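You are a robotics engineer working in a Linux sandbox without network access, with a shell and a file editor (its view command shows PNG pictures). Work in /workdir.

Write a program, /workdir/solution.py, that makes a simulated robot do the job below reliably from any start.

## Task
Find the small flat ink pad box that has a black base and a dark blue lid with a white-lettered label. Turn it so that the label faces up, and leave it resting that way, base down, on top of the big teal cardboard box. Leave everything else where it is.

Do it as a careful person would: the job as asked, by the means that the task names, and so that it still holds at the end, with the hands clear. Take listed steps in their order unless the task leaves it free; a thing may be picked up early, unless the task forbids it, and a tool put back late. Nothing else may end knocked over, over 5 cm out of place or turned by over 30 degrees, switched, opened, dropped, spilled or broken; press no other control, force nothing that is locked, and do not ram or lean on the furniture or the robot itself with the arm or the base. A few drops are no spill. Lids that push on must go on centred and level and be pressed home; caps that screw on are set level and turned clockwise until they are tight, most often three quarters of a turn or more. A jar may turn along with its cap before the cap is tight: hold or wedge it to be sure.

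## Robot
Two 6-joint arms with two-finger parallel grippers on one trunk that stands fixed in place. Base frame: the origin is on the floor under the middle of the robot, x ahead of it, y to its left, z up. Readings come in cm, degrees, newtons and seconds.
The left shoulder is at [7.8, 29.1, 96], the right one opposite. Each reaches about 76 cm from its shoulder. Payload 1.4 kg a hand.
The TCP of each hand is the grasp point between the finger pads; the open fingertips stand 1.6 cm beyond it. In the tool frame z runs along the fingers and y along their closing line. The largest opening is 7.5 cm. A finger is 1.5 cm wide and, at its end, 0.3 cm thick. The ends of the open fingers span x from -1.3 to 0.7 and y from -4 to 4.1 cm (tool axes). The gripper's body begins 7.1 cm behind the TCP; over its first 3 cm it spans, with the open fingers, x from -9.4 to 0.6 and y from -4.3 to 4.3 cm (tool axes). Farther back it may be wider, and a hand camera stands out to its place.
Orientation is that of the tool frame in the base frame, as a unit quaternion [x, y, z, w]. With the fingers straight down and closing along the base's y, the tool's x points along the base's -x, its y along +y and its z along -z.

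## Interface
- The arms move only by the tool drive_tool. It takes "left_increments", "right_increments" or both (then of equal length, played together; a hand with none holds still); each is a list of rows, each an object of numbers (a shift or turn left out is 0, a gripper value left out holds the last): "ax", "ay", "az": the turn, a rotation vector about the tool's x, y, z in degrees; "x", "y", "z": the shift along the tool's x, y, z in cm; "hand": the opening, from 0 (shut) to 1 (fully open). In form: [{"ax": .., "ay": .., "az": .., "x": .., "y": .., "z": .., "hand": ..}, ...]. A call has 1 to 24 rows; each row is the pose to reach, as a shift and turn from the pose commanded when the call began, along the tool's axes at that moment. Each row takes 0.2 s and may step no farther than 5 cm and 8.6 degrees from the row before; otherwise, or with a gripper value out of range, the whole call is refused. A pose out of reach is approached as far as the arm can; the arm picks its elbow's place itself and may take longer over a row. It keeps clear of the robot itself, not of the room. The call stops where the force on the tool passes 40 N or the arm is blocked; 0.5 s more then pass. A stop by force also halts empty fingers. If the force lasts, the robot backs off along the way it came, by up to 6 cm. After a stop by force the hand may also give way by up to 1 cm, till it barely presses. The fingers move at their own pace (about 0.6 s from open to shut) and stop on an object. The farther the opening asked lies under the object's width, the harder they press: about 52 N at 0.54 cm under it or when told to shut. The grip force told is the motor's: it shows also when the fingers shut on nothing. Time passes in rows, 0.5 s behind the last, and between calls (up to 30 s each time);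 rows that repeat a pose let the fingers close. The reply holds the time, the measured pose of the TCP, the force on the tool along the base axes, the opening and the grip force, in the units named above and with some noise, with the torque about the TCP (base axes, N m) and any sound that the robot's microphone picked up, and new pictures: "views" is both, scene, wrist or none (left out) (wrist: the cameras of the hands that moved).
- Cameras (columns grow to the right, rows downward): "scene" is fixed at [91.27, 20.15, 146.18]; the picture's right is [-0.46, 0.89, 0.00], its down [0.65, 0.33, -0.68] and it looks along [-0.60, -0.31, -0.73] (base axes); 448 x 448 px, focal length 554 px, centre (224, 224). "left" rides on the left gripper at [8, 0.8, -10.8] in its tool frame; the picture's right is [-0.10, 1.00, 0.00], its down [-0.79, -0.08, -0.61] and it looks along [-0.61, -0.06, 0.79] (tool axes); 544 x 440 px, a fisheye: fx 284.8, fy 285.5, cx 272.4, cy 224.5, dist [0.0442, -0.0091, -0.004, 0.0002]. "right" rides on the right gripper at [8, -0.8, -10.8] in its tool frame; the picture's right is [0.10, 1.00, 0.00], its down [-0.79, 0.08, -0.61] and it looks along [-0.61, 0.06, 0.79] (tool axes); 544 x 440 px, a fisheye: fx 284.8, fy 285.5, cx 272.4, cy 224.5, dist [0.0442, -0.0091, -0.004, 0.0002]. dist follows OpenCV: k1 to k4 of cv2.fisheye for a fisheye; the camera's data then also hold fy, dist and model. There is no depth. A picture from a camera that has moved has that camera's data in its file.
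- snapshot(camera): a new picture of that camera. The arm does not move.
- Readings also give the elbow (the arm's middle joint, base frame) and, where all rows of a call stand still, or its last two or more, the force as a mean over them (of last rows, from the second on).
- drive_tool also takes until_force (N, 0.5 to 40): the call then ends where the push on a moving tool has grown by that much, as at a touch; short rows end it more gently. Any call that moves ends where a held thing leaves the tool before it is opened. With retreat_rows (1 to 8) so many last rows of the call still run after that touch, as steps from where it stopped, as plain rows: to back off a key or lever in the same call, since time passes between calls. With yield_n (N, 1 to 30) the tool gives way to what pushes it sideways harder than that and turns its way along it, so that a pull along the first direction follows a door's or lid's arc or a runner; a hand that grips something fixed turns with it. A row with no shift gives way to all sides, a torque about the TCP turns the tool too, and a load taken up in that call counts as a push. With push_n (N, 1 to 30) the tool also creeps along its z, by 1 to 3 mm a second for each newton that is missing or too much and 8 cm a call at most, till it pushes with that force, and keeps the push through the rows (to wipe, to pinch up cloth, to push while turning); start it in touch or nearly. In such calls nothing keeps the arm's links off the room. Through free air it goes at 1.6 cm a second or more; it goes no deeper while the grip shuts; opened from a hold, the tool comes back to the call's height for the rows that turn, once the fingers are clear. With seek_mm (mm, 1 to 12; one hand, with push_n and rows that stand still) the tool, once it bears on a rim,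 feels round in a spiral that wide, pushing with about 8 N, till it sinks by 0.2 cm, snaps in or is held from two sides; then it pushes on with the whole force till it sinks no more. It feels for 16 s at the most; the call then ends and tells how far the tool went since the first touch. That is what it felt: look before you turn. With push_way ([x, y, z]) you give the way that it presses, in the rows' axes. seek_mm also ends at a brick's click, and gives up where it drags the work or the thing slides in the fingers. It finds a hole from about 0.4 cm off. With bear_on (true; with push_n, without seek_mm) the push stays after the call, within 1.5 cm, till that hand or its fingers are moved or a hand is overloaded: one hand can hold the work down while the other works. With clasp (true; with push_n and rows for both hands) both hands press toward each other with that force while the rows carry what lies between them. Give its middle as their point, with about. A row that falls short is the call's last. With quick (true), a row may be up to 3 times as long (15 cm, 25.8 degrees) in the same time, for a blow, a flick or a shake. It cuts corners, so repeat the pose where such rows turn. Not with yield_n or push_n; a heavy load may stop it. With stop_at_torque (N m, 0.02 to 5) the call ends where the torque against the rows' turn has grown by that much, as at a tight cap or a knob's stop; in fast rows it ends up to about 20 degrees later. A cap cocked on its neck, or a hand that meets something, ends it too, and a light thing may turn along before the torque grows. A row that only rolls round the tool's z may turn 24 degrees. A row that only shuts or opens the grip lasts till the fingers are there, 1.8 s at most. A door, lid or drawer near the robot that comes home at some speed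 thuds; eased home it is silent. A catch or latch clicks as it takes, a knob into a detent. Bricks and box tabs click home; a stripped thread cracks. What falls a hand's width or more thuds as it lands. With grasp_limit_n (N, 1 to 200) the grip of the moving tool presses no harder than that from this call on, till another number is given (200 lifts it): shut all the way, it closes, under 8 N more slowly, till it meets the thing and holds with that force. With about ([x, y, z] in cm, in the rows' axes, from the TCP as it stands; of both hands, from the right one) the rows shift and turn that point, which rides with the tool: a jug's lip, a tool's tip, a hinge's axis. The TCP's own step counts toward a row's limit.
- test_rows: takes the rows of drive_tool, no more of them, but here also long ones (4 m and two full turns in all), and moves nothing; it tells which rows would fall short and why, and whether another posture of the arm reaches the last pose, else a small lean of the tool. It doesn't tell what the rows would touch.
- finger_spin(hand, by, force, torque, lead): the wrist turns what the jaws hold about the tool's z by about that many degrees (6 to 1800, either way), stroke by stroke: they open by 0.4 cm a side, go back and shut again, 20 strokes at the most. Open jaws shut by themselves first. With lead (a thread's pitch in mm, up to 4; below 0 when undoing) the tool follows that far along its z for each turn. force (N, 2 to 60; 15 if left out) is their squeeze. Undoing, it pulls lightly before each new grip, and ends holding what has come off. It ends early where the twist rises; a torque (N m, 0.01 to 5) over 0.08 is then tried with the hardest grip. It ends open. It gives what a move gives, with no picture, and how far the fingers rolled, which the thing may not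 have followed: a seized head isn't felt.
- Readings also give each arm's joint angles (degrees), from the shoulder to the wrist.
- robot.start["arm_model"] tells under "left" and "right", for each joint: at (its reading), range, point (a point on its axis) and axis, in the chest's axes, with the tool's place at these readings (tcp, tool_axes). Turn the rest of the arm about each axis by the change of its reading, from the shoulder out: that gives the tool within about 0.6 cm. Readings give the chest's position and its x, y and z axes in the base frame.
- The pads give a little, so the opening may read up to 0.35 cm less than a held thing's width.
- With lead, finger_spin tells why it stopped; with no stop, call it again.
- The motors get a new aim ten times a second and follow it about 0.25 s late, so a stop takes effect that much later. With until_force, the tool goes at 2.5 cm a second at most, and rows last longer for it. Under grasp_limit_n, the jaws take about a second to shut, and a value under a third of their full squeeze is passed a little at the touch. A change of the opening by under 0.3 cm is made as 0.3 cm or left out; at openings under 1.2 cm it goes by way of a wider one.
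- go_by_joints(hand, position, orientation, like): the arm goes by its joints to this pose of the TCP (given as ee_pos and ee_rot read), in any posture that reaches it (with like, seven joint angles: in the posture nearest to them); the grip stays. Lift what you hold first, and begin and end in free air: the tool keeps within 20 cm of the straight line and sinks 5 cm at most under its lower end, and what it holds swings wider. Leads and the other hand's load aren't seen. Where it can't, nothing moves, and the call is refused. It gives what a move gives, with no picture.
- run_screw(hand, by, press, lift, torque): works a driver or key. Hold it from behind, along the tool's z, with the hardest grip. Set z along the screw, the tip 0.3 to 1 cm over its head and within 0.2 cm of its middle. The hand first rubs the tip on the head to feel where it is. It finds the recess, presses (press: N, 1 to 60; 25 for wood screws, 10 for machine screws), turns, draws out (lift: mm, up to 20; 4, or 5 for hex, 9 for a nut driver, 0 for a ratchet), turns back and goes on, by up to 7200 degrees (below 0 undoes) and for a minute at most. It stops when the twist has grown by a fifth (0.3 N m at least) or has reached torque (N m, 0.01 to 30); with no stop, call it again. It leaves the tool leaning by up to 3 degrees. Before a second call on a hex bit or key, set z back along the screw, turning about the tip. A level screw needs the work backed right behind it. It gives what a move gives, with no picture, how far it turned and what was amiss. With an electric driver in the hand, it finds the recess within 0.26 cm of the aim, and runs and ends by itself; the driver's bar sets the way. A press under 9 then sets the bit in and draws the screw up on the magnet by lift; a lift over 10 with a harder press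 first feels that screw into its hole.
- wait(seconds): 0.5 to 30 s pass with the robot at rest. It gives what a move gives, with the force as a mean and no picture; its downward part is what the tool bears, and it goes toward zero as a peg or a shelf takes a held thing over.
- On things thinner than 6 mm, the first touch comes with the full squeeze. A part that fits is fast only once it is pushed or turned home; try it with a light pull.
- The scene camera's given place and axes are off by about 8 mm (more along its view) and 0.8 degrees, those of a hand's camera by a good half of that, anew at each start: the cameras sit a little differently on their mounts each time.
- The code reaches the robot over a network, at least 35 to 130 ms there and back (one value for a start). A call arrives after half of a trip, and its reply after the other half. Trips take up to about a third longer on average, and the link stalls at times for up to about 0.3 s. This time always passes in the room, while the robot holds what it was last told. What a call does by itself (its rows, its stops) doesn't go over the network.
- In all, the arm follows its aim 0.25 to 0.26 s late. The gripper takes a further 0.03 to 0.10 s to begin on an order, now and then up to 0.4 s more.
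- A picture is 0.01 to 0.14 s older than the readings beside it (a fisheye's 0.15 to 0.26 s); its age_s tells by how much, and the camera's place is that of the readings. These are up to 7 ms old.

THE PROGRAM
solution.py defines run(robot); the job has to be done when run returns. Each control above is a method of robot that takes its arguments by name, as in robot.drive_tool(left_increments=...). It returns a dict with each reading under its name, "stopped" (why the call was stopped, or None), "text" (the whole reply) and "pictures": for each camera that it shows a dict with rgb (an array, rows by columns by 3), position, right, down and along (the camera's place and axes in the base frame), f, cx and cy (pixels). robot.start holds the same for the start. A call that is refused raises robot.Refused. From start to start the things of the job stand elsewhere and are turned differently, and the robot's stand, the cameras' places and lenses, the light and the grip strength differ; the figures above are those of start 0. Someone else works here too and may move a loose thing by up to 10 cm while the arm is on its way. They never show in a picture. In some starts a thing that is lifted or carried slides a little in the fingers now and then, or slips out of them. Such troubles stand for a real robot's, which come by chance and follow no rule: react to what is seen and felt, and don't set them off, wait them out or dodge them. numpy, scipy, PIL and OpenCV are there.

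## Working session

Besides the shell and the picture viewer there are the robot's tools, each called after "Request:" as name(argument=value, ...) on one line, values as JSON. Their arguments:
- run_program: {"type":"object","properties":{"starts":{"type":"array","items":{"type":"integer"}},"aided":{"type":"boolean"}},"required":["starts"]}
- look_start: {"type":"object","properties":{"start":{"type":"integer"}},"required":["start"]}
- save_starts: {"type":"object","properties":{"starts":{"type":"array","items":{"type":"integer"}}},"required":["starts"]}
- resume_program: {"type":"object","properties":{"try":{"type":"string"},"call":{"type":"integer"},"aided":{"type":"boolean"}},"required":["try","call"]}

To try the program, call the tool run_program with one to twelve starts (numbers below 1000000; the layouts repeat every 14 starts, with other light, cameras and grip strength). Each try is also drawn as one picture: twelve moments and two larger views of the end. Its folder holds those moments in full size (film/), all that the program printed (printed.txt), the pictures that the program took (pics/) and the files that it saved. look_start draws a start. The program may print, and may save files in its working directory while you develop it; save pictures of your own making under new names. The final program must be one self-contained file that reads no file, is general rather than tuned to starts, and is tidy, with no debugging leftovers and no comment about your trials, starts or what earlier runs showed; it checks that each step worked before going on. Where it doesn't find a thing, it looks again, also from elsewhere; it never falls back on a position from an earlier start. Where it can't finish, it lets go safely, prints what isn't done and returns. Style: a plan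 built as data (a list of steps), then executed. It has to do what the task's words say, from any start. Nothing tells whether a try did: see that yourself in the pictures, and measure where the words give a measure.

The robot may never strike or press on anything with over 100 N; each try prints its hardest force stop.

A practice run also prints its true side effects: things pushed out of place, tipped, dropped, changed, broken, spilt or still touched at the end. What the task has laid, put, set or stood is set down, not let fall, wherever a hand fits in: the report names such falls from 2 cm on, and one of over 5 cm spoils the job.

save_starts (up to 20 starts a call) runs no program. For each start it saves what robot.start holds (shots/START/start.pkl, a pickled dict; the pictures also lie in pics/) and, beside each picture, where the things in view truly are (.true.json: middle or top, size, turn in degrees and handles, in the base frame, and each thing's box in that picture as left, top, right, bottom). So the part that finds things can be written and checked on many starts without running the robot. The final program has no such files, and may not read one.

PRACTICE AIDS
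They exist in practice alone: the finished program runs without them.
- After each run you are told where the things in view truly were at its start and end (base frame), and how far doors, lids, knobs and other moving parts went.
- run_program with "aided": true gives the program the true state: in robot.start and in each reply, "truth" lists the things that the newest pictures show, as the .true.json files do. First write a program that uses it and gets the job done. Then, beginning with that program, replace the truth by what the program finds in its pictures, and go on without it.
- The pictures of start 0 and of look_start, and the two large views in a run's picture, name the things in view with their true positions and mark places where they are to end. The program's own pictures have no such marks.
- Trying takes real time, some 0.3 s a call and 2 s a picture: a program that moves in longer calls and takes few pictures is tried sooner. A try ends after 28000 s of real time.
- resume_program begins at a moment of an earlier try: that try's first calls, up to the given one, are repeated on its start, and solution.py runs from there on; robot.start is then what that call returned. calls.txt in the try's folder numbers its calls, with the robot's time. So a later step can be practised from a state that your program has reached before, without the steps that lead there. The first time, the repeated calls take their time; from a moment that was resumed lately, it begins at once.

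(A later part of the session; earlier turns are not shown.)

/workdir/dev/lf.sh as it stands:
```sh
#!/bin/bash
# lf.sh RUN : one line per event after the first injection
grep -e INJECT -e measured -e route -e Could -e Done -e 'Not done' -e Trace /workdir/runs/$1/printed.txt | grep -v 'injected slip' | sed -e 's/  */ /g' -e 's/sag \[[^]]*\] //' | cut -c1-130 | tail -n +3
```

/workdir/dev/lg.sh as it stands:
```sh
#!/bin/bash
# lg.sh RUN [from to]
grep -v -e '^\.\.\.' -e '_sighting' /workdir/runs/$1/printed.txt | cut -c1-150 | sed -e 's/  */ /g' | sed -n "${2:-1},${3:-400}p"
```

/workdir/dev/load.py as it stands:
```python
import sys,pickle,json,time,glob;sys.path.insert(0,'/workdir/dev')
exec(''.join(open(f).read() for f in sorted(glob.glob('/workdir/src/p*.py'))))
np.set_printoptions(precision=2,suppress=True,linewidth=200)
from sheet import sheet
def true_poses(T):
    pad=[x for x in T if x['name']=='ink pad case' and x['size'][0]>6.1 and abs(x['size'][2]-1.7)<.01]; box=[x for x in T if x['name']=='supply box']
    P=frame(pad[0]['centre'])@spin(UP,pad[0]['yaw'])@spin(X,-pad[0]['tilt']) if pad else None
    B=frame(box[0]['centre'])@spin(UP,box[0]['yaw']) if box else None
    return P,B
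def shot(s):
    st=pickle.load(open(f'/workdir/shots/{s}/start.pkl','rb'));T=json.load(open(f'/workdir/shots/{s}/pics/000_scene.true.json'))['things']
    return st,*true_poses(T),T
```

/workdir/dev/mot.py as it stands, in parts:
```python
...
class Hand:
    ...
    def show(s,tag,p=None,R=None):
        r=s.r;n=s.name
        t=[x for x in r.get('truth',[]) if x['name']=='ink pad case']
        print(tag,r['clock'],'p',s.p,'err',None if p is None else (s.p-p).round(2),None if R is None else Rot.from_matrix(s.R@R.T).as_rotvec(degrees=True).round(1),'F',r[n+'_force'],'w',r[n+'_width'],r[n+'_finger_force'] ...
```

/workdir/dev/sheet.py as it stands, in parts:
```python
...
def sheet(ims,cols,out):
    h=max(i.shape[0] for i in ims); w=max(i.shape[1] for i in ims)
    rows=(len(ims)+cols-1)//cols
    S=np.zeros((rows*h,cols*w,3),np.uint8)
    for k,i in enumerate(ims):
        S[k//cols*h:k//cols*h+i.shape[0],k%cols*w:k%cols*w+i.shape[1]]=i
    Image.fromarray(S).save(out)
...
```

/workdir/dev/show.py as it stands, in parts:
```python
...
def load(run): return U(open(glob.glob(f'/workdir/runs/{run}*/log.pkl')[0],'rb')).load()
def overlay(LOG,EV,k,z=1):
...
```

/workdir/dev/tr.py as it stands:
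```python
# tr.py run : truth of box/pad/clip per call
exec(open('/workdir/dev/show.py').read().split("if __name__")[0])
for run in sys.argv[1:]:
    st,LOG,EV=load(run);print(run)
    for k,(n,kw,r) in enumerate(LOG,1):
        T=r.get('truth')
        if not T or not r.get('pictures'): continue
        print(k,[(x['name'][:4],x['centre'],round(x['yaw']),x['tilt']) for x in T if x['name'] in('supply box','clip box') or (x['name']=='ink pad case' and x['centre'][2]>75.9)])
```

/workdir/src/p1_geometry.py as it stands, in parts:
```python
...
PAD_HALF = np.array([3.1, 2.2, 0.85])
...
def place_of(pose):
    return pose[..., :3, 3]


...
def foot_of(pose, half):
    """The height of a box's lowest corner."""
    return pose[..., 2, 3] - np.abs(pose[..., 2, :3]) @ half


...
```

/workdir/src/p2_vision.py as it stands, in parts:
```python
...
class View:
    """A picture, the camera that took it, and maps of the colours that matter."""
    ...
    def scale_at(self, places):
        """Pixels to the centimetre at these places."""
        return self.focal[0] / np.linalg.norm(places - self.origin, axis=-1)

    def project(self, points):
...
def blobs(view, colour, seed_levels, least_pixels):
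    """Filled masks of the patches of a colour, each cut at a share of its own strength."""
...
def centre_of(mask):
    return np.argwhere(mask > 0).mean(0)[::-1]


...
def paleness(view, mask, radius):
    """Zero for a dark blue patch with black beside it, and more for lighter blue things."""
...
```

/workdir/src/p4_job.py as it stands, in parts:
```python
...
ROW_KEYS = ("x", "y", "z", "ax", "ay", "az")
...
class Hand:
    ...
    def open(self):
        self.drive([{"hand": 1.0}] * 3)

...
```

Request:
run_program(starts=[7002,7009,7000,2806,2800,8408,8411], aided=true)

```text
start 7002: the program ran to its end; ended at 122 s after 56 calls; force stops 0; side effects: none; picture: runs/015_start7002/film.png
truly, at the start (base frame, cm): ink pad case middle [65.4, 9.6, 77.2], turned 45.0 degrees; supply box middle [47.4, -7.7, 79.5], turned -107.0 degrees; kraft gift box middle [46.0, -33.2, 76.5], turned -135.0 degrees; filled resin mould middle [55.9, -24.7, 75.8], turned -135.0 degrees; filled resin mould middle [62.2, -18.4, 75.8], turned -135.0 degrees; wooden plaque middle [37.5, -42.4, 75.6], turned -135.0 degrees; clip box middle [67.9, 7.1, 76.7], turned 45.0 degrees; ink pad case middle [67.8, 16.9, 75.8], turned -45.0 degrees; separated paint bottle middle [45.6, -45.6, 80.0], turned -135.0 degrees; separated paint bottle middle [52.3, -45.3, 80.0], turned -135.0 degrees
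truly, at the end (base frame, cm): ink pad case middle [47.7, -8.0, 84.8], turned -71.0 degrees; supply box middle [47.4, -7.4, 79.5], turned -107.0 degrees; gift box lid middle [30.1, -52.0, 76.0], turned -135.0 degrees; wooden plaque middle [37.5, -42.4, 75.6], turned -135.0 degrees; separated paint bottle middle [45.6, -45.6, 80.0], turned -135.0 degrees; badge front middle [20.5, -60.1, 75.4], turned -135.0 degrees; kraft gift box middle [46.0, -33.2, 76.5], turned -135.0 degrees; wooden rosette middle [35.4, -58.0, 75.4], turned -135.0 degrees; badge front middle [24.7, -64.3, 75.4], turned -135.0 degrees; separated paint bottle middle [52.3, -45.3, 80.0], turned -135.0 degrees; badge back middle [14.8, -65.8, 75.3], turned -135.0 degrees; badge front middle [29.0, -68.6, 75.4], turned -135.0 degrees; badge back middle [19.1, -70.0, 75.3], turned -135.0 degrees; glue gun trigger middle [48.0, -67.8, 84.2], slid to -0.0 (shut 0.0, open 1.4)
truly, parts that move: glue gun trigger slides from 0 (shut) to 14 (open) mm: -0 at the start, -0 to -0 on the way, -0 at the end
.............................................................................................................................................................................................................................................................................................................................................................................................................................................................................................................................................................................................................................................................................................................................................................................................................................................................................................................................................................................................................................................................................................................................................................................................................................................................................................................................................................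...............................................................................................................................................................................................................................................................................................................................................................................................................................................................................................................................................................................................................................................................................................................................................................................................................................................................................................................................................................................................................................................................................................................................................................................................................
calls 56 clock [122.3]

start 7009: the program ran to its end; ended at 130 s after 56 calls; force stops 0; side effects: none; picture: runs/015_start7009/film.png
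truly, at the start (base frame, cm): ink pad case middle [58.3, 9.6, 77.2], turned 45.0 degrees; supply box middle [46.5, -5.9, 79.5], turned 6.0 degrees; kraft gift box middle [38.9, -33.2, 76.5], turned -135.0 degrees; filled resin mould middle [48.8, -24.7, 75.8], turned -135.0 degrees; clip box middle [60.8, 7.1, 76.7], turned 45.0 degrees; filled resin mould middle [55.2, -18.4, 75.8], turned -135.0 degrees; ink pad case middle [63.7, 19.9, 75.8], turned -45.0 degrees; wooden plaque middle [30.4, -42.4, 75.6], turned -135.0 degrees; separated paint bottle middle [38.5, -45.6, 80.0], turned -135.0 degrees
truly, at the end (base frame, cm): ink pad case middle [45.7, -6.4, 84.8], turned -67.0 degrees; supply box middle [46.6, -6.0, 79.5], turned 6.0 degrees; wooden plaque middle [30.4, -42.4, 75.6], turned -135.0 degrees; separated paint bottle middle [38.5, -45.6, 80.0], turned -135.0 degrees; gift box lid middle [23.0, -52.0, 76.0], turned -135.0 degrees; kraft gift box middle [38.9, -33.2, 76.5], turned -135.0 degrees; separated paint bottle middle [45.3, -45.3, 80.0], turned -135.0 degrees; wooden rosette middle [28.3, -58.0, 75.4], turned -135.0 degrees; badge front middle [13.4, -60.1, 75.4], turned -135.0 degrees; badge front middle [17.7, -64.3, 75.4], turned -135.0 degrees; filled resin mould middle [48.8, -24.7, 75.8], turned -135.0 degrees; paint shaker power switch middle [49.9, -57.7, 79.9], turned to -7.0 degrees (shut -7.0, open 7.0); glue gun base power switch middle [38.0, -64.9, 76.6], turned to -7.0 degrees (shut -7.0, open 7.0); badge front middle [21.9, -68.6, 75.4], turned -135.0 degrees; badge back middle [7.8, -65.8, 75.3], turned -135.0 degrees; glue gun middle [42.2, -69.1, 83.6], turned -135.0 degrees
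truly, parts that move: glue gun trigger slides from 0 (shut) to 14 (open) mm: -0 at the start, -0 to -0 on the way, -0 at the end; paint shaker power switch turns from -7 (shut) to 7 (open) degrees: -7 at the start, -7 to -7 on the way, -7 at the end; glue gun base power switch turns from -7 (shut) to 7 (open) degrees: -7 at the start, -7 to -7 on the way, -7 at the end; resin lamp power switch turns from -7 (shut) to 7 (open) degrees: -7 at the start, -7 to -7 on the way, -7 at the end
...................................................................................................................................................................................................................................................................................................................................................................................................................................................................................................................................................................................................................................................................................................................................................................................................................................................................................................................................................................................................................................................................................................................................................................................................................................................................................................................................................................................................................................................................................................................................................................................................................................................................................................................................................................................................................................................................................................................................................................................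.........................................................................................................................................................................................................................................................................................................................................................................................................................................................................................................................................................................................
calls 56 clock [129.6]

start 7000: the program ran to its end; ended at 121 s after 53 calls; force stops 0; side effects: none; picture: runs/015_start7000/film.png
truly, at the start (base frame, cm): ink pad case middle [43.4, 12.3, 77.2], turned 135.0 degrees; supply box middle [65.8, -12.1, 79.5], turned 45.0 degrees; ink pad case middle [34.0, 16.9, 75.8], turned 45.0 degrees; clip box middle [46.0, 14.8, 76.7], turned 135.0 degrees; picture card middle [55.5, 33.6, 75.0], turned -35.0 degrees; reading glasses middle [44.2, 46.3, 77.1], turned -25.0 degrees; water jar middle [66.8, 25.8, 81.0], turned 45.0 degrees
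truly, at the end (base frame, cm): ink pad case middle [64.7, -14.0, 84.8], turned -15.0 degrees; supply box middle [65.8, -12.1, 79.5], turned 45.0 degrees; ink pad case middle [34.0, 16.9, 75.8], turned 45.0 degrees; reading glasses middle [44.2, 46.3, 77.1], turned -25.0 degrees; gooseneck lamp power switch middle [38.4, 56.1, 78.7], turned to -7.0 degrees (shut -7.0, open 7.0); gooseneck lamp middle [49.2, 60.5, 88.8], turned -45.0 degrees; clip box middle [46.0, 14.9, 76.7], turned 135.0 degrees; paint pot middle [54.5, 45.2, 75.7], turned 45.0 degrees; picture card middle [55.5, 33.6, 75.0], turned -35.0 degrees; paint pot middle [56.2, 43.2, 75.7], turned 45.0 degrees
truly, parts that move: gooseneck lamp power switch turns from -7 (shut) to 7 (open) degrees: -7 at the start, -7 to -7 on the way, -7 at the end
.................................................................................................................................................................................................................................................................................................................................................................................................................................................................................................................................................................................................................................................................................................................................................................................................................................................................................................................................................................................................................................................................................................................................................................................................................................................................................................................................................................................................................................................................................................................................................................................................................................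...........................................................................................................................................................................................................................................................................................................................................................................................................................................................................................................................................................................................................................................................................................................................................................................................................................................................................................................................................
calls 53 clock [121.4]

start 2806: the program ran to its end; ended at 120 s after 54 calls; force stops 0; side effects: none; picture: runs/015_start2806/film.png
truly, at the start (base frame, cm): ink pad case middle [65.4, 9.6, 77.2], turned 45.0 degrees; supply box middle [44.3, -1.3, 79.5], turned 110.0 degrees; ink pad case middle [68.0, 17.1, 75.8], turned -45.0 degrees; clip box middle [67.9, 7.1, 76.7], turned 45.0 degrees; kraft gift box middle [46.0, -33.2, 76.5], turned -135.0 degrees; filled resin mould middle [55.9, -24.7, 75.8], turned -135.0 degrees
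truly, at the end (base frame, cm): ink pad case middle [44.7, -1.4, 84.8], turned -70.0 degrees; supply box middle [44.3, -1.1, 79.5], turned 110.0 degrees; wooden plaque middle [37.5, -42.4, 75.6], turned -135.0 degrees; gift box lid middle [30.1, -52.0, 76.0], turned -135.0 degrees; separated paint bottle middle [45.6, -45.6, 80.0], turned -135.0 degrees; kraft gift box middle [46.0, -33.2, 76.5], turned -135.0 degrees; badge front middle [20.5, -60.1, 75.4], turned -135.0 degrees; wooden rosette middle [35.4, -58.0, 75.4], turned -135.0 degrees; separated paint bottle middle [52.3, -45.2, 80.0], turned -135.0 degrees; badge front middle [24.8, -64.3, 75.4], turned -135.0 degrees; badge back middle [14.9, -65.8, 75.3], turned -135.0 degrees; badge front middle [29.0, -68.6, 75.4], turned -135.0 degrees; badge back middle [19.1, -70.0, 75.3], turned -135.0 degrees; filled resin mould middle [55.9, -24.7, 75.8], turned -135.0 degrees
...........................................................................................................................................................................................................................................................................................................................................................................................................................................................................................................................................................................................................................................................................................................................................................................................................................................................................................................................................................................................................................................................................................................................................................................................................................................................................................................................................................................................................................................................................................................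.................................................................................................................................................................................................................................................................................................................................................................................................................................................................................................................................................................................................................................................................................................................................................................................................................................................................................................................................................................................................................................................................
calls 51 clock [120.1]

start 2800: the program ran to its end; ended at 125 s after 55 calls; force stops 0; side effects: none; picture: runs/015_start2800/film.png
truly, at the start (base frame, cm): ink pad case middle [43.4, 12.3, 77.2], turned 135.0 degrees; supply box middle [65.8, -12.1, 79.5], turned 45.0 degrees; gooseneck lamp power switch middle [38.4, 56.1, 78.7], turned to -7.0 degrees (shut -7.0, open 7.0); gooseneck lamp middle [49.2, 60.5, 88.8], turned -45.0 degrees; reading glasses middle [44.2, 46.3, 77.1], turned -25.0 degrees; paint pot middle [54.5, 45.2, 75.7], turned 45.0 degrees; ink pad case middle [34.0, 16.9, 75.8], turned 45.0 degrees; number painting middle [64.0, 49.2, 95.3], turned -45.0 degrees; paint pot middle [56.2, 43.2, 75.7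], turned 45.0 degrees; paint pot middle [56.4, 47.2, 75.7], turned 45.0 degrees; paint pot middle [58.1, 45.1, 75.7], turned 45.0 degrees; paint pot middle [57.9, 41.2, 75.7], turned 45.0 degrees; picture card middle [55.5, 33.6, 75.0], turned -35.0 degrees; table easel middle [67.3, 52.5, 95.1], turned -45.0 degrees; paint pot middle [59.8, 43.1, 75.7], turned 45.0 degrees; clip box middle [46.0, 14.8, 76.7], turned 135.0 degrees
truly, at the end (base frame, cm): ink pad case middle [64.7, -13.9, 84.8], turned -15.0 degrees; supply box middle [65.8, -12.1, 79.5], turned 45.0 degrees; ink pad case middle [34.0, 16.9, 75.8], turned 45.0 degrees; reading glasses middle [44.2, 46.3, 77.1], turned -25.0 degrees; gooseneck lamp power switch middle [38.4, 56.1, 78.7], turned to -7.0 degrees (shut -7.0, open 7.0); gooseneck lamp middle [49.2, 60.5, 88.8], turned -45.0 degrees; clip box middle [46.0, 14.9, 76.7], turned 135.0 degrees; paint pot middle [54.5, 45.2, 75.7], turned 45.0 degrees; picture card middle [55.5, 33.6, 75.0], turned -35.0 degrees; paint pot middle [56.2, 43.2, 75.7], turned 45.0 degrees
truly, parts that move: gooseneck lamp power switch turns from -7 (shut) to 7 (open) degrees: -7 at the start, -7 to -7 on the way, -7 at the end
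................................................................................................................................................................................................................................................................................................................................................................................................................................................................................................................................................................................................................................................................................................................................................................................................................................................................................................................................................................................................................................................................................................................................................................................................................................................................................................................................................................................................................................................................................................................................................................................................................................................................................................................................................................................................................................................................................................................................................................................................................................................................................................................................................................................................................................................................................................................................................................................................................................................................................................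............................................................................
calls 52 clock [125.4]

start 8408: the program ran to its end; ended at 679 s after 238 calls; force stops 0; side effects: ink pad case on the floor; picture: runs/015_start8408/film.png
truly, at the start (base frame, cm): ink pad case middle [58.3, 2.5, 77.2], turned 45.0 degrees; supply box middle [46.5, -8.7, 79.5], turned 156.0 degrees; filled resin mould middle [48.8, -31.8, 75.8], turned -135.0 degrees; kraft gift box middle [38.9, -40.3, 76.5], turned -135.0 degrees; filled resin mould middle [55.2, -25.5, 75.8], turned -135.0 degrees; clip box middle [60.8, 0.0, 76.7], turned 45.0 degrees; wooden plaque middle [30.4, -49.5, 75.6], turned -135.0 degrees; separated paint bottle middle [38.5, -52.7, 80.0], turned -135.0 degrees; separated paint bottle middle [45.3, -52.3, 80.0], turned -135.0 degrees; paint dish middle [65.4, -27.9, 75.5], turned -45.0 degrees; water jar middle [71.8, -20.9, 81.0], turned -45.0 degrees
truly, at the end (base frame, cm): supply box middle [48.2, -4.2, 79.5], turned 155.0 degrees; kraft gift box middle [38.9, -40.3, 76.5], turned -135.0 degrees; separated paint bottle middle [38.5, -52.7, 80.0], turned -135.0 degrees; wooden plaque middle [30.4, -49.5, 75.6], turned -135.0 degrees; separated paint bottle middle [45.3, -52.3, 80.0], turned -135.0 degrees; filled resin mould middle [48.8, -31.8, 75.8], turned -135.0 degrees; gift box lid middle [23.0, -59.0, 76.0], turned -135.0 degrees; filled resin mould middle [55.2, -25.5, 75.8], turned -135.0 degrees; wooden rosette middle [28.3, -65.1, 75.4], turned -135.0 degrees; resin lamp start button middle [62.4, -53.6, 83.9], slid to -0.0 (shut 0.0, open 0.2); paint shaker power switch middle [49.9, -64.8, 79.9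], turned to -7.0 degrees (shut -7.0, open 7.0); glue gun trigger middle [40.9, -74.9, 84.2], slid to -0.0 (shut 0.0, open 1.4); paint dish middle [65.4, -27.9, 75.5], turned -45.0 degrees; glue gun base power switch middle [38.0, -72.0, 76.6], turned to -7.0 degrees (shut -7.0, open 7.0); paint shaker cup middle [56.9, -67.5, 83.2], slid to -0.0 (shut 0.0, open 0.3); badge front middle [13.4, -67.2, 75.4], turned -135.0 degrees
truly, parts that move: resin lamp power switch turns from -7 (shut) to 7 (open) degrees: -7 at the start, -7 to -7 on the way, -7 at the end; resin lamp start button slides from 0 (shut) to 2 (open) mm: -0 at the start, -0 to -0 on the way, -0 at the end; resin lamp tray slides from 0 (shut) to 115 (open) mm: 0 at the start, 0 to 0 on the way, 0 at the end; paint shaker power switch turns from -7 (shut) to 7 (open) degrees: -7 at the start, -7 to -7 on the way, -7 at the end; glue gun trigger slides from 0 (shut) to 14 (open) mm: -0 at the start, -0 to -0 on the way, -0 at the end; glue gun base power switch turns from -7 (shut) to 7 (open) degrees: -7 at the start, -7 to -7 on the way, -7 at the end; paint shaker cup slides from 0 (shut) to 3 (open) mm: -0 at the start, -0 to -0 on the way, -0 at the end
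................................................................................................................................................................................................................................................................................................................................................................................................................................................................................................................................................................................................................................................................................................................................................................................................................................................................................................................................................................................................................................................................................................................................................................................................................................................................................................................................................................................................................................................................................................................................................................................................................................................................................................................................................................................................................................................................................................................................................................................................................................................................................................................................................................................................................................................................................................................................................................................................................................................................................................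...........................................................................
calls 235 clock [678.7]

start 8411: the program ran to its end; ended at 292 s after 112 calls; force stops 0; side effects: ink pad case was dropped, not set down; picture: runs/015_start8411/film.png
truly, at the start (base frame, cm): ink pad case middle [65.4, 9.6, 77.2], turned 45.0 degrees; supply box middle [46.8, -6.1, 79.5], turned -6.0 degrees; kraft gift box middle [46.0, -33.2, 76.5], turned -135.0 degrees; filled resin mould middle [55.9, -24.7, 75.8], turned -135.0 degrees; wooden plaque middle [37.5, -42.4, 75.6], turned -135.0 degrees; separated paint bottle middle [45.6, -45.6, 80.0], turned -135.0 degrees; filled resin mould middle [62.2, -18.4, 75.8], turned -135.0 degrees; separated paint bottle middle [52.3, -45.3, 80.0], turned -135.0 degrees; gift box lid middle [30.1, -52.0, 76.0], turned -135.0 degrees; clip box middle [67.9, 7.1, 76.7], turned 45.0 degrees
truly, at the end (base frame, cm): ink pad case middle [57.7, -1.1, 75.8], turned 146.0 degrees; supply box middle [46.8, -6.1, 79.5], turned -6.0 degrees; wooden plaque middle [37.5, -42.4, 75.6], turned -135.0 degrees; gift box lid middle [30.1, -52.0, 76.0], turned -135.0 degrees; separated paint bottle middle [45.6, -45.6, 80.0], turned -135.0 degrees; kraft gift box middle [46.0, -33.2, 76.5], turned -135.0 degrees; badge front middle [20.5, -60.1, 75.4], turned -135.0 degrees; wooden rosette middle [35.4, -58.0, 75.4], turned -135.0 degrees; separated paint bottle middle [52.3, -45.3, 80.0], turned -135.0 degrees; badge front middle [24.7, -64.3, 75.4], turned -135.0 degrees; badge back middle [14.8, -65.8, 75.3], turned -135.0 degrees; badge front middle [29.0, -68.6, 75.4], turned -135.0 degrees; badge back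 middle [19.1, -70.0, 75.3], turned -135.0 degrees; filled resin mould middle [55.9, -24.7, 75.8], turned -135.0 degrees; glue gun trigger middle [48.0, -67.8, 84.2], slid to -0.0 (shut 0.0, open 1.4); glue gun base power switch middle [45.1, -64.9, 76.6], turned to -7.0 degrees (shut -7.0, open 7.0)
truly, parts that move: resin lamp power switch turns from -7 (shut) to 7 (open) degrees: -7 at the start, -7 to -7 on the way, -7 at the end; resin lamp start button slides from 0 (shut) to 2 (open) mm: -0 at the start, -0 to -0 on the way, -0 at the end; resin lamp tray slides from 0 (shut) to 115 (open) mm: 0 at the start, 0 to 0 on the way, 0 at the end; paint shaker power switch turns from -7 (shut) to 7 (open) degrees: -7 at the start, -7 to -7 on the way, -7 at the end; glue gun trigger slides from 0 (shut) to 14 (open) mm: -0 at the start, -0 to -0 on the way, -0 at the end; glue gun base power switch turns from -7 (shut) to 7 (open) degrees: -7 at the start, -7 to -7 on the way, -7 at the end
...........................................................................................................................................................................................................................................................................................................................................................................................................................................................................................................................................................................................................................................................................................................................................................................................................................................................................................................................................................................................................................................................................................................................................................................................................................................................................................................................................................................................................................................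................................................................................................................................................................................................................................................................................................................................................................................................................................................................................................................................................................................................................................................................................................................................................................................................................................................................................................................................................................................................................................................................................................................................
calls 109 clock [291.5]
```

```bash
cd /workdir; for s in 7002 7009 7000 2806 2800 8411; do echo "== $s"; dev/lf.sh 015_start$s; done; echo == 8408; dev/lf.sh 015_start8408 | head -12; dev/lg.sh 015_start8408 | grep -m12 -e fit_box -e INJECT
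```

```text
== 7002
 INJECT label down
 27 measured [62.4 8.1 77.5] tilt 82.2 yaw 57 | true [61.5, 8.8, 77.2] 83 54
 route left cost 10.6 slant 44 span 6.2 stops 9216 table 75.1 5.3s
 54 measured [47.6 -8.4 85.1] tilt 1.2 yaw 113 | true [47.7, -8.0, 84.8] 0 109
Done: the ink pad lies label up on the teal box.
== 7009
 INJECT label down
 27 measured [55.4 9.4 76.2] tilt 81.6 yaw 52 | true [54.6, 9.4, 77.2] 83 56
 route left cost 8.6 slant 40 span 6.2 stops 9216 table 73.9 8.2s
 55 measured [46. -6.2 84.4] tilt 1.2 yaw 111 | true [45.7, -6.4, 84.8] 0 113
Done: the ink pad lies label up on the teal box.
== 7000
 INJECT label down
 27 measured [43.9 11.9 77.5] tilt 60.9 yaw 136 | true [43.3, 11.8, 77.3] 63 135
 route right cost 13.3 slant 40 span 6.2 stops 9216 table 75.1 11.1s
 52 measured [ 65.4 -14. 84.5] tilt 0.1 yaw 164 | true [64.7, -14.0, 84.8] 0 165
Done: the ink pad lies label up on the teal box.
== 2806
 INJECT drop
 25 measured [62. 5.3 76.2] tilt 80.2 yaw 49 | true [61.2, 5.4, 77.2] 83 48
 route left cost 8.8 slant 36 span 6.2 stops 9216 table 73.8 9.5s
 50 measured [45.3 -0.8 84.3] tilt 0.7 yaw 112 | true [44.7, -1.4, 84.8] 0 110
Done: the ink pad lies label up on the teal box.
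== 2800
 INJECT drop
 25 measured [43.9 7.8 77. ] tilt 81.8 yaw 178 | true [43.6, 7.4, 77.2] 83 179
 route right cost 10.8 slant 44 span 6.2 stops 9216 table 74.6 6.7s
 51 measured [ 65.3 -14. 84.5] tilt 0.2 yaw 163 | true [64.7, -13.9, 84.8] 0 165
Done: the ink pad lies label up on the teal box.
== 8411
 INJECT drop
 25 measured [58.3 -1.1 75.1] tilt 1.1 yaw 147 | true [57.7, -1.1, 75.8] 0 146
Could not choose a hand and a grasp: no way to fetch the pad and bring it to the box.
 29 measured [58.2 -1.7 74.9] tilt 0.8 yaw 146 | true [57.7, -1.1, 75.8] 0 146
Could not choose a hand and a grasp: no way to fetch the pad and bring it to the box.
 33 measured None | true [57.7, -1.1, 75.8] 0 146
 38 measured None | true [57.7, -1.1, 75.8] 0 146
 45 measured None | true [57.7, -1.1, 75.8] 0 146
 51 measured None | true [57.7, -1.1, 75.8] 0 146
 56 measured None | true [57.7, -1.1, 75.8] 0 146
 65 measured None | true [57.7, -1.1, 75.8] 0 146
 77 measured None | true [57.7, -1.1, 75.8] 0 146
 86 measured None | true [57.7, -1.1, 75.8] 0 146
 92 measured None | true [57.7, -1.1, 75.8] 0 146
Could not find the box and the pad: the ink pad was not found.
 102 measured None | true [57.7, -1.1, 75.8] 0 146
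 107 measured [58. -1.5 75. ] tilt 1.1 yaw 146 | true [57.7, -1.1, 75.8] 0 146
Could not choose a hand and a grasp: no way to fetch the pad and bring it to the box.
Not done: the ink pad does not lie label up on the teal box.
== 8408
 INJECT drop
 27 measured None | true [32.5, -6.4, 0.8] 0 41
 60 measured None | true [32.5, -6.4, 0.8] 0 41
Could not find the box and the pad: the ink pad was not found.
 74 measured None | true [32.5, -6.4, 0.8] 0 41
 76 measured None | true [32.5, -6.4, 0.8] 0 41
 88 measured None | true [32.5, -6.4, 0.8] 0 41
 104 measured None | true [32.5, -6.4, 0.8] 0 41
 119 measured [ 76.4 -16.4 76. ] tilt 22.7 yaw 130 | true [32.5, -6.4, 0.8] 0 41
Could not choose a hand and a grasp: no way to fetch the pad and bring it to the box.
 124 measured [ 75. -15.1 77.1] tilt 133.4 yaw 150 | true [32.5, -6.4, 0.8] 0 41
Could not choose a hand and a grasp: no way to fetch the pad and bring it to the box.
 4 fit_box 0.96 [46. -8.8 79.1] tilt 0.5 yaw 154 | true [46.5, -8.7, 79.5] 0 156
 6 fit_box 0.98 [46.3 -8.5 79.1] tilt 0.7 yaw 153 | true [46.5, -8.7, 79.5] 0 156
 INJECT drop
 23 fit_box 0.99 [45.8 -9.4 79.5] tilt 1.1 yaw 153 | true [46.5, -8.7, 79.5] 0 156
 33 fit_box 1.00 [45.1 -9.5 78.2] tilt 4.5 yaw 153 | true [46.5, -8.7, 79.5] 0 156
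 36 fit_box 0.94 [44.9 -9.3 78.9] tilt 0.5 yaw 153 | true [46.5, -8.7, 79.5] 0 156
 41 fit_box 1.00 [48.2 -8.8 79.2] tilt 1.2 yaw 152 | true [46.5, -8.7, 79.5] 0 156
 44 fit_box 0.97 [ 45.5 -10.6 79.4] tilt 0.4 yaw 153 | true [46.5, -8.7, 79.5] 0 156
 51 fit_box 1.00 [46.5 -9.5 79.2] tilt 0.5 yaw 154 | true [46.5, -8.7, 79.5] 0 156
 60 fit_box 0.99 [45.9 -8.7 79.6] tilt 1.5 yaw 154 | true [46.5, -8.7, 79.5] 0 156
 70 fit_box 0.76 [45.8 -8.9 78.5] tilt 1.5 yaw 152 | true [46.5, -8.7, 79.5] 0 156
 82 fit_box 1.00 [46.1 -8.2 78.7] tilt 2.4 yaw 154 | true [46.5, -8.7, 79.5] 0 156
```

```bash
cd /workdir; python - <<'P'
exec(open('/workdir/dev/show.py').read().split("if __name__")[0])
for d in sorted(glob.glob('/workdir/runs/015*/log.pkl')):
    run=d.split('/')[-2];st,LOG,EV=load(run)
    for n,name,pose,a,r in EV:
        if name=='measure_pad' and r:
            fit=[(e[4][0][0],e[3][0]) for e in EV if e[0]==n and e[1]=='fit_pad' and np.allclose(e[4][0][1],r[0][1])][0]
            m=[s for e in EV if e[0]==n and e[1]=='pad_sightings' for s,p in e[4] if np.allclose(p,fit[1])][0]
            print(run[9:],n,'%.2f %.2f'%(m,fit[0]),place_of(r[0][1]).round(0),end=' | ')
    print()
P
python dev/tr.py 015_start8408 2>/dev/null | awk '{k=$0; sub(/^[0-9]+ /,"",k); if(k!=p)print; p=k}' | cut -c1-150 | tail -8
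```

```text
2800 6 0.96 1.00 [44. 13. 77.] | 2800 25 0.96 1.00 [44.  8. 77.] | 2800 51 0.64 1.00 [ 65. -14.  85.] | 
2806 6 0.96 1.00 [66.  9. 76.] | 2806 25 0.97 1.00 [62.  5. 76.] | 2806 50 0.75 1.00 [45. -1. 84.] | 
7000 6 0.96 1.00 [44. 13. 77.] | 7000 27 0.77 1.00 [44. 12. 77.] | 7000 52 0.76 1.00 [ 65. -14.  85.] | 
7002 6 0.96 1.00 [66.  9. 78.] | 7002 27 0.96 1.00 [62.  8. 77.] | 7002 54 0.76 1.00 [48. -8. 85.] | 
7009 6 0.93 1.00 [59.  9. 76.] | 7009 27 0.96 1.00 [55.  9. 76.] | 7009 55 0.64 1.00 [46. -6. 84.] | 
8408 6 0.95 1.00 [59.  2. 77.] | 8408 119 0.54 0.76 [ 76. -16.  76.] | 8408 124 0.57 0.93 [ 75. -15.  77.] | 
8411 6 0.95 1.00 [66.  9. 76.] | 8411 25 0.94 1.00 [58. -1. 75.] | 8411 29 0.94 1.00 [58. -2. 75.] | 8411 107 0.94 1.00 [58. -1. 75.] | 
165 [('supp', [48.0, -4.0, 79.5], 155, 0), ('clip', [60.8, 0.0, 76.7], 45, 0)]
171 [('supp', [48.0, -4.0, 79.5], 155, 0)]
179 [('supp', [48.0, -4.0, 79.5], 155, 0), ('clip', [60.8, 0.0, 76.7], 45, 0)]
187 [('supp', [48.0, -4.0, 79.5], 155, 0)]
189 [('supp', [48.0, -4.0, 79.5], 155, 0), ('clip', [60.8, 0.0, 76.7], 45, 0)]
201 [('supp', [48.2, -4.2, 79.5], 155, 0), ('clip', [60.8, 0.0, 76.7], 45, 0)]
208 [('supp', [48.2, -4.2, 79.5], 155, 0)]
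212 [('supp', [48.2, -4.2, 79.5], 155, 0), ('clip', [60.8, 0.0, 76.7], 45, 0)]
```

```bash
cd /workdir; python - <<'P'
exec(open('/workdir/dev/show.py').read().split("if __name__")[0])
st,LOG,EV=load('015_start8408');prev=None
for k,(n,kw,r) in enumerate(LOG,1):
    b=[x for x in r.get('truth',[]) or [] if x['name']=='supply box']
    if b and (prev is None or np.abs(np.array(b[0]['centre'])-prev).max()>.15):
        print(k,b[0]['centre'],b[0]['yaw']);prev=np.array(b[0]['centre'])
        if k>5:
            for j in range(k-5,k):
                q=LOG[j][2]
                if 'left_ee_pos' in q: print('    ',j+1,list(LOG[j][1])[0][:5],np.round(q['left_ee_pos']),np.round(q['right_ee_pos']))
ims=[]
for run,n in (('015_start2800',51),('015_start7009',55),('015_start8408',124)):
    st,LOG,EV=load(run);e=[e for e in EV if e[0]==n and e[1]=='pad_sightings'][0]
    v=View(list(LOG[n-1][2]['pictures'].values())[0],e[2]);P=e[4][0][1]
    m=min(blobs(v,v.blue,(.25,.11),12),key=lambda m:np.linalg.norm(centre_of(m)-v.project(place_of(P))))
    print(run,e[4][0][0],paleness(v,m,7.5*v.scale_at(place_of(P))),foot_of(P,PAD_HALF),e[3][0],e[3][1][2,3]+4.5)
    im=overlay(LOG,EV,n);cv2.drawContours(im,cv2.findContours(m.astype(np.uint8),0,1)[0],-1,(255,255,0),1)
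    c=v.project(place_of(P)).astype(int);c=np.maximum(c,90);ims.append(cv2.resize(im[c[1]-90:c[1]+90,c[0]-90:c[0]+90],None,fx=2,fy=2))
sheet(ims,3,'dev/a.png')
P
```

```text
1 [46.5, -8.7, 79.5] 156.0
118 [47.4, -3.5, 79.4] 156.0
     114 right [ 23.  36. 103.] [ 63. -32.  90.]
     115 right [ 23.  36. 103.] [ 26. -36. 102.]
     116 right [ 23.  36. 103.] [ 26. -36. 102.]
     117 left_ [52.  4. 89.] [ 26. -36. 102.]
     118 left_ [52.  1. 85.] [ 26. -36. 102.]
127 [48.0, -4.0, 79.5] 155.0
     123 left_ [54. -2. 85.] [ 25. -36. 102.]
     124 left_ [54. -2. 86.] [ 25. -36. 102.]
     125 left_ [58. -4. 90.] [ 25. -36. 102.]
     126 left_ [58. -4. 90.] [ 25. -36. 102.]
     127 left_ [53. -2. 85.] [ 25. -36. 102.]
200 [48.2, -4.2, 79.5] 155.0
     196 right [ 22.  36. 103.] [ 60. -17.  90.]
     197 right [ 22.  36. 103.] [ 24. -36. 103.]
     198 right [ 22.  36. 103.] [ 24. -36. 103.]
     199 left_ [56.  7. 88.] [ 24. -36. 103.]
     200 left_ [57.  0. 86.] [ 24. -36. 103.]
015_start2800 0.6441970982999462 0.041051507 83.45258865728552 74.64225971289017 83.72860679745791
015_start7009 0.6383957352642462 0.28362274 83.3849419528159 73.85523685310264 82.79637519301261
015_start8408 0.644982540604184 0.0 72.94597359775929 74.15720639338046 83.51533243067178
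```

View /workdir/dev/a.png

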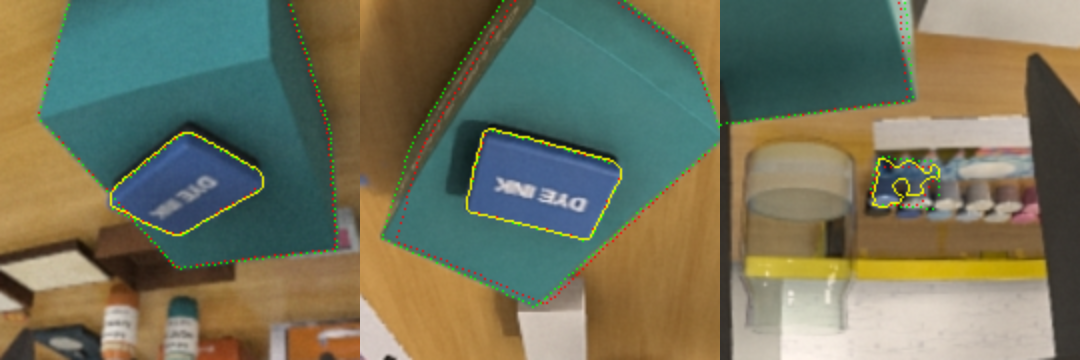

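```bash
cd /workdir; python - <<'P'
exec(open('/workdir/dev/show.py').read().split("if __name__")[0])
st,LOG,EV=load('015_start8408')
for k in [111,112,113,114,117,118,119,120,121,122,123,124,125,126,127,199,200,201]:
    n,kw,r=LOG[k-1];h='left' if 'left_increments' in kw else 'right';rows=kw.get(h+'_increments',[])
    if rows: print(k,h[0],len(rows),r['clock'],np.round(r[h+'_ee_pos'],1),r[h+'_joint angles'],np.round(r[h+'_force']),np.round([rows[-1].get(a,0) for a in ROW_KEYS],1))
print([l for l in LOG[117][2]['text'].split('\n') if ':' not in l[:30] or 'short' in l][:5])
P
```

```text
111 l 24 315.2 [ 23.6  34.9 103.1] [-11.6, -9.9, 0.0, 101.8, 87.2, 90.9, -13.5] [6. 0. 3.] [ 15.7  39.4 -14.6  -6.5  23.7 -24.6]
112 l 4 316.2 [ 22.7  35.5 103. ] [-14.0, -11.4, 0.0, 103.2, 87.3, 90.6, -14.9] [ 2. -1.  3.] [ 1.7  0.9 -0.1  1.   0.8 -1.6]
113 r 22 321.3 [ 62.7 -31.6  90.2] [-9.1, 52.1, 0.0, 53.3, 44.4, 55.2, -35.3] [-7.  1. -0.] [-37.6   1.4  11.9 -15.8 -41.4 -32.8]
114 r 1 322.1 [ 62.7 -31.6  90.2] [-9.1, 52.1, 0.0, 53.3, 44.4, 55.2, -35.3] [-7.  1.  0.] [0. 0. 0. 0. 0. 0.]
117 l 24 333.9 [52.   4.5 89. ] [26.6, 59.9, 0.0, 35.0, 71.0, 72.2, -43.8] [ 3. -2.  1.] [-30.  -30.9  14.5  17.  -17.4  71.1]
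118 l 10 336.5 [51.9  1.1 85.5] [29.5, 64.3, 0.0, 34.6, 66.1, 70.8, -46.1] [-7.  5.  8.] [-1.2 -0.4  6.9  1.4 -1.5  5.1]
119 l 1 337.3 [51.9  1.1 85.5] [29.5, 64.3, 0.0, 34.6, 66.1, 70.7, -46.1] [-7.  4.  6.] [0. 0. 0. 0. 0. 0.]
120 r 5 342.6 [ 25.5 -36.  102.4] [-16.5, -2.7, 0.0, 97.7, 87.6, 86.1, -18.3] [4. 1. 3.] [ 4.   0.2 -0.4  2.   4.8  2.4]
121 l 18 346.8 [59.7 -5.2 88.1] [33.1, 56.8, 0.0, 54.3, 20.2, 89.6, 0.6] [-0.  1. -1.] [ -9.4   5.8  -3.2 -28.9 -25.3 -36.4]
122 l 1 347.6 [59.7 -5.2 88.1] [33.1, 56.7, 0.0, 54.3, 20.2, 89.6, 0.6] [ 5. -3. -0.] [0. 0. 0. 0. 0. 0.]
123 l 17 352.4 [54.2 -1.7 85.5] [32.8, 65.6, 0.0, 33.3, 55.2, 88.3, 0.1] [-5.  4.  6.] [ 8.8  0.4 -1.3  1.1 25.2  0.1]
124 l 1 353.2 [54.2 -1.7 85.5] [32.8, 65.6, 0.0, 33.3, 55.2, 88.2, 0.1] [-5.  3.  5.] [0. 0. 0. 0. 0. 0.]
125 l 12 361.0 [58.  -3.7 89.8] [32.8, 50.2, 0.0, 61.6, 20.9, 89.8, 0.9] [ 9. -5.  1.] [ -7.    0.2  -5.1  -1.4 -23.9  -0.6]
126 l 1 361.8 [58.  -3.7 89.8] [32.8, 50.2, 0.0, 61.6, 21.0, 89.8, 0.9] [ 5. -3. -0.] [0. 0. 0. 0. 0. 0.]
127 l 18 366.8 [53.2 -2.3 85.4] [35.6, 64.6, 0.0, 35.3, 56.5, 101.6, 30.4] [-7.  5.  4.] [  9.3  -1.5   1.3 -16.9  23.1 -23.7]
199 l 24 580.4 [56.2  6.9 88. ] [19.4, 57.5, 0.0, 44.4, 56.6, 62.5, -41.5] [ 3. -1.  1.] [-34.  -29.2  16.4  25.4 -26.3  63.9]
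200 l 11 583.2 [57.1  0.1 85.6] [24.3, 64.6, 0.0, 38.6, 49.5, 57.7, -45.0] [-1.  0.  4.] [-2.5 -1.6  7.8  3.5 -4.9  9.6]
201 l 1 584.0 [57.1  0.1 85.6] [24.3, 64.6, 0.0, 38.6, 49.5, 57.7, -45.0] [-3.  2.  6.] [0. 0. 0. 0. 0. 0.]
["left joints allow a turn about the tool's z of: [70.0, -10.0]"]
```

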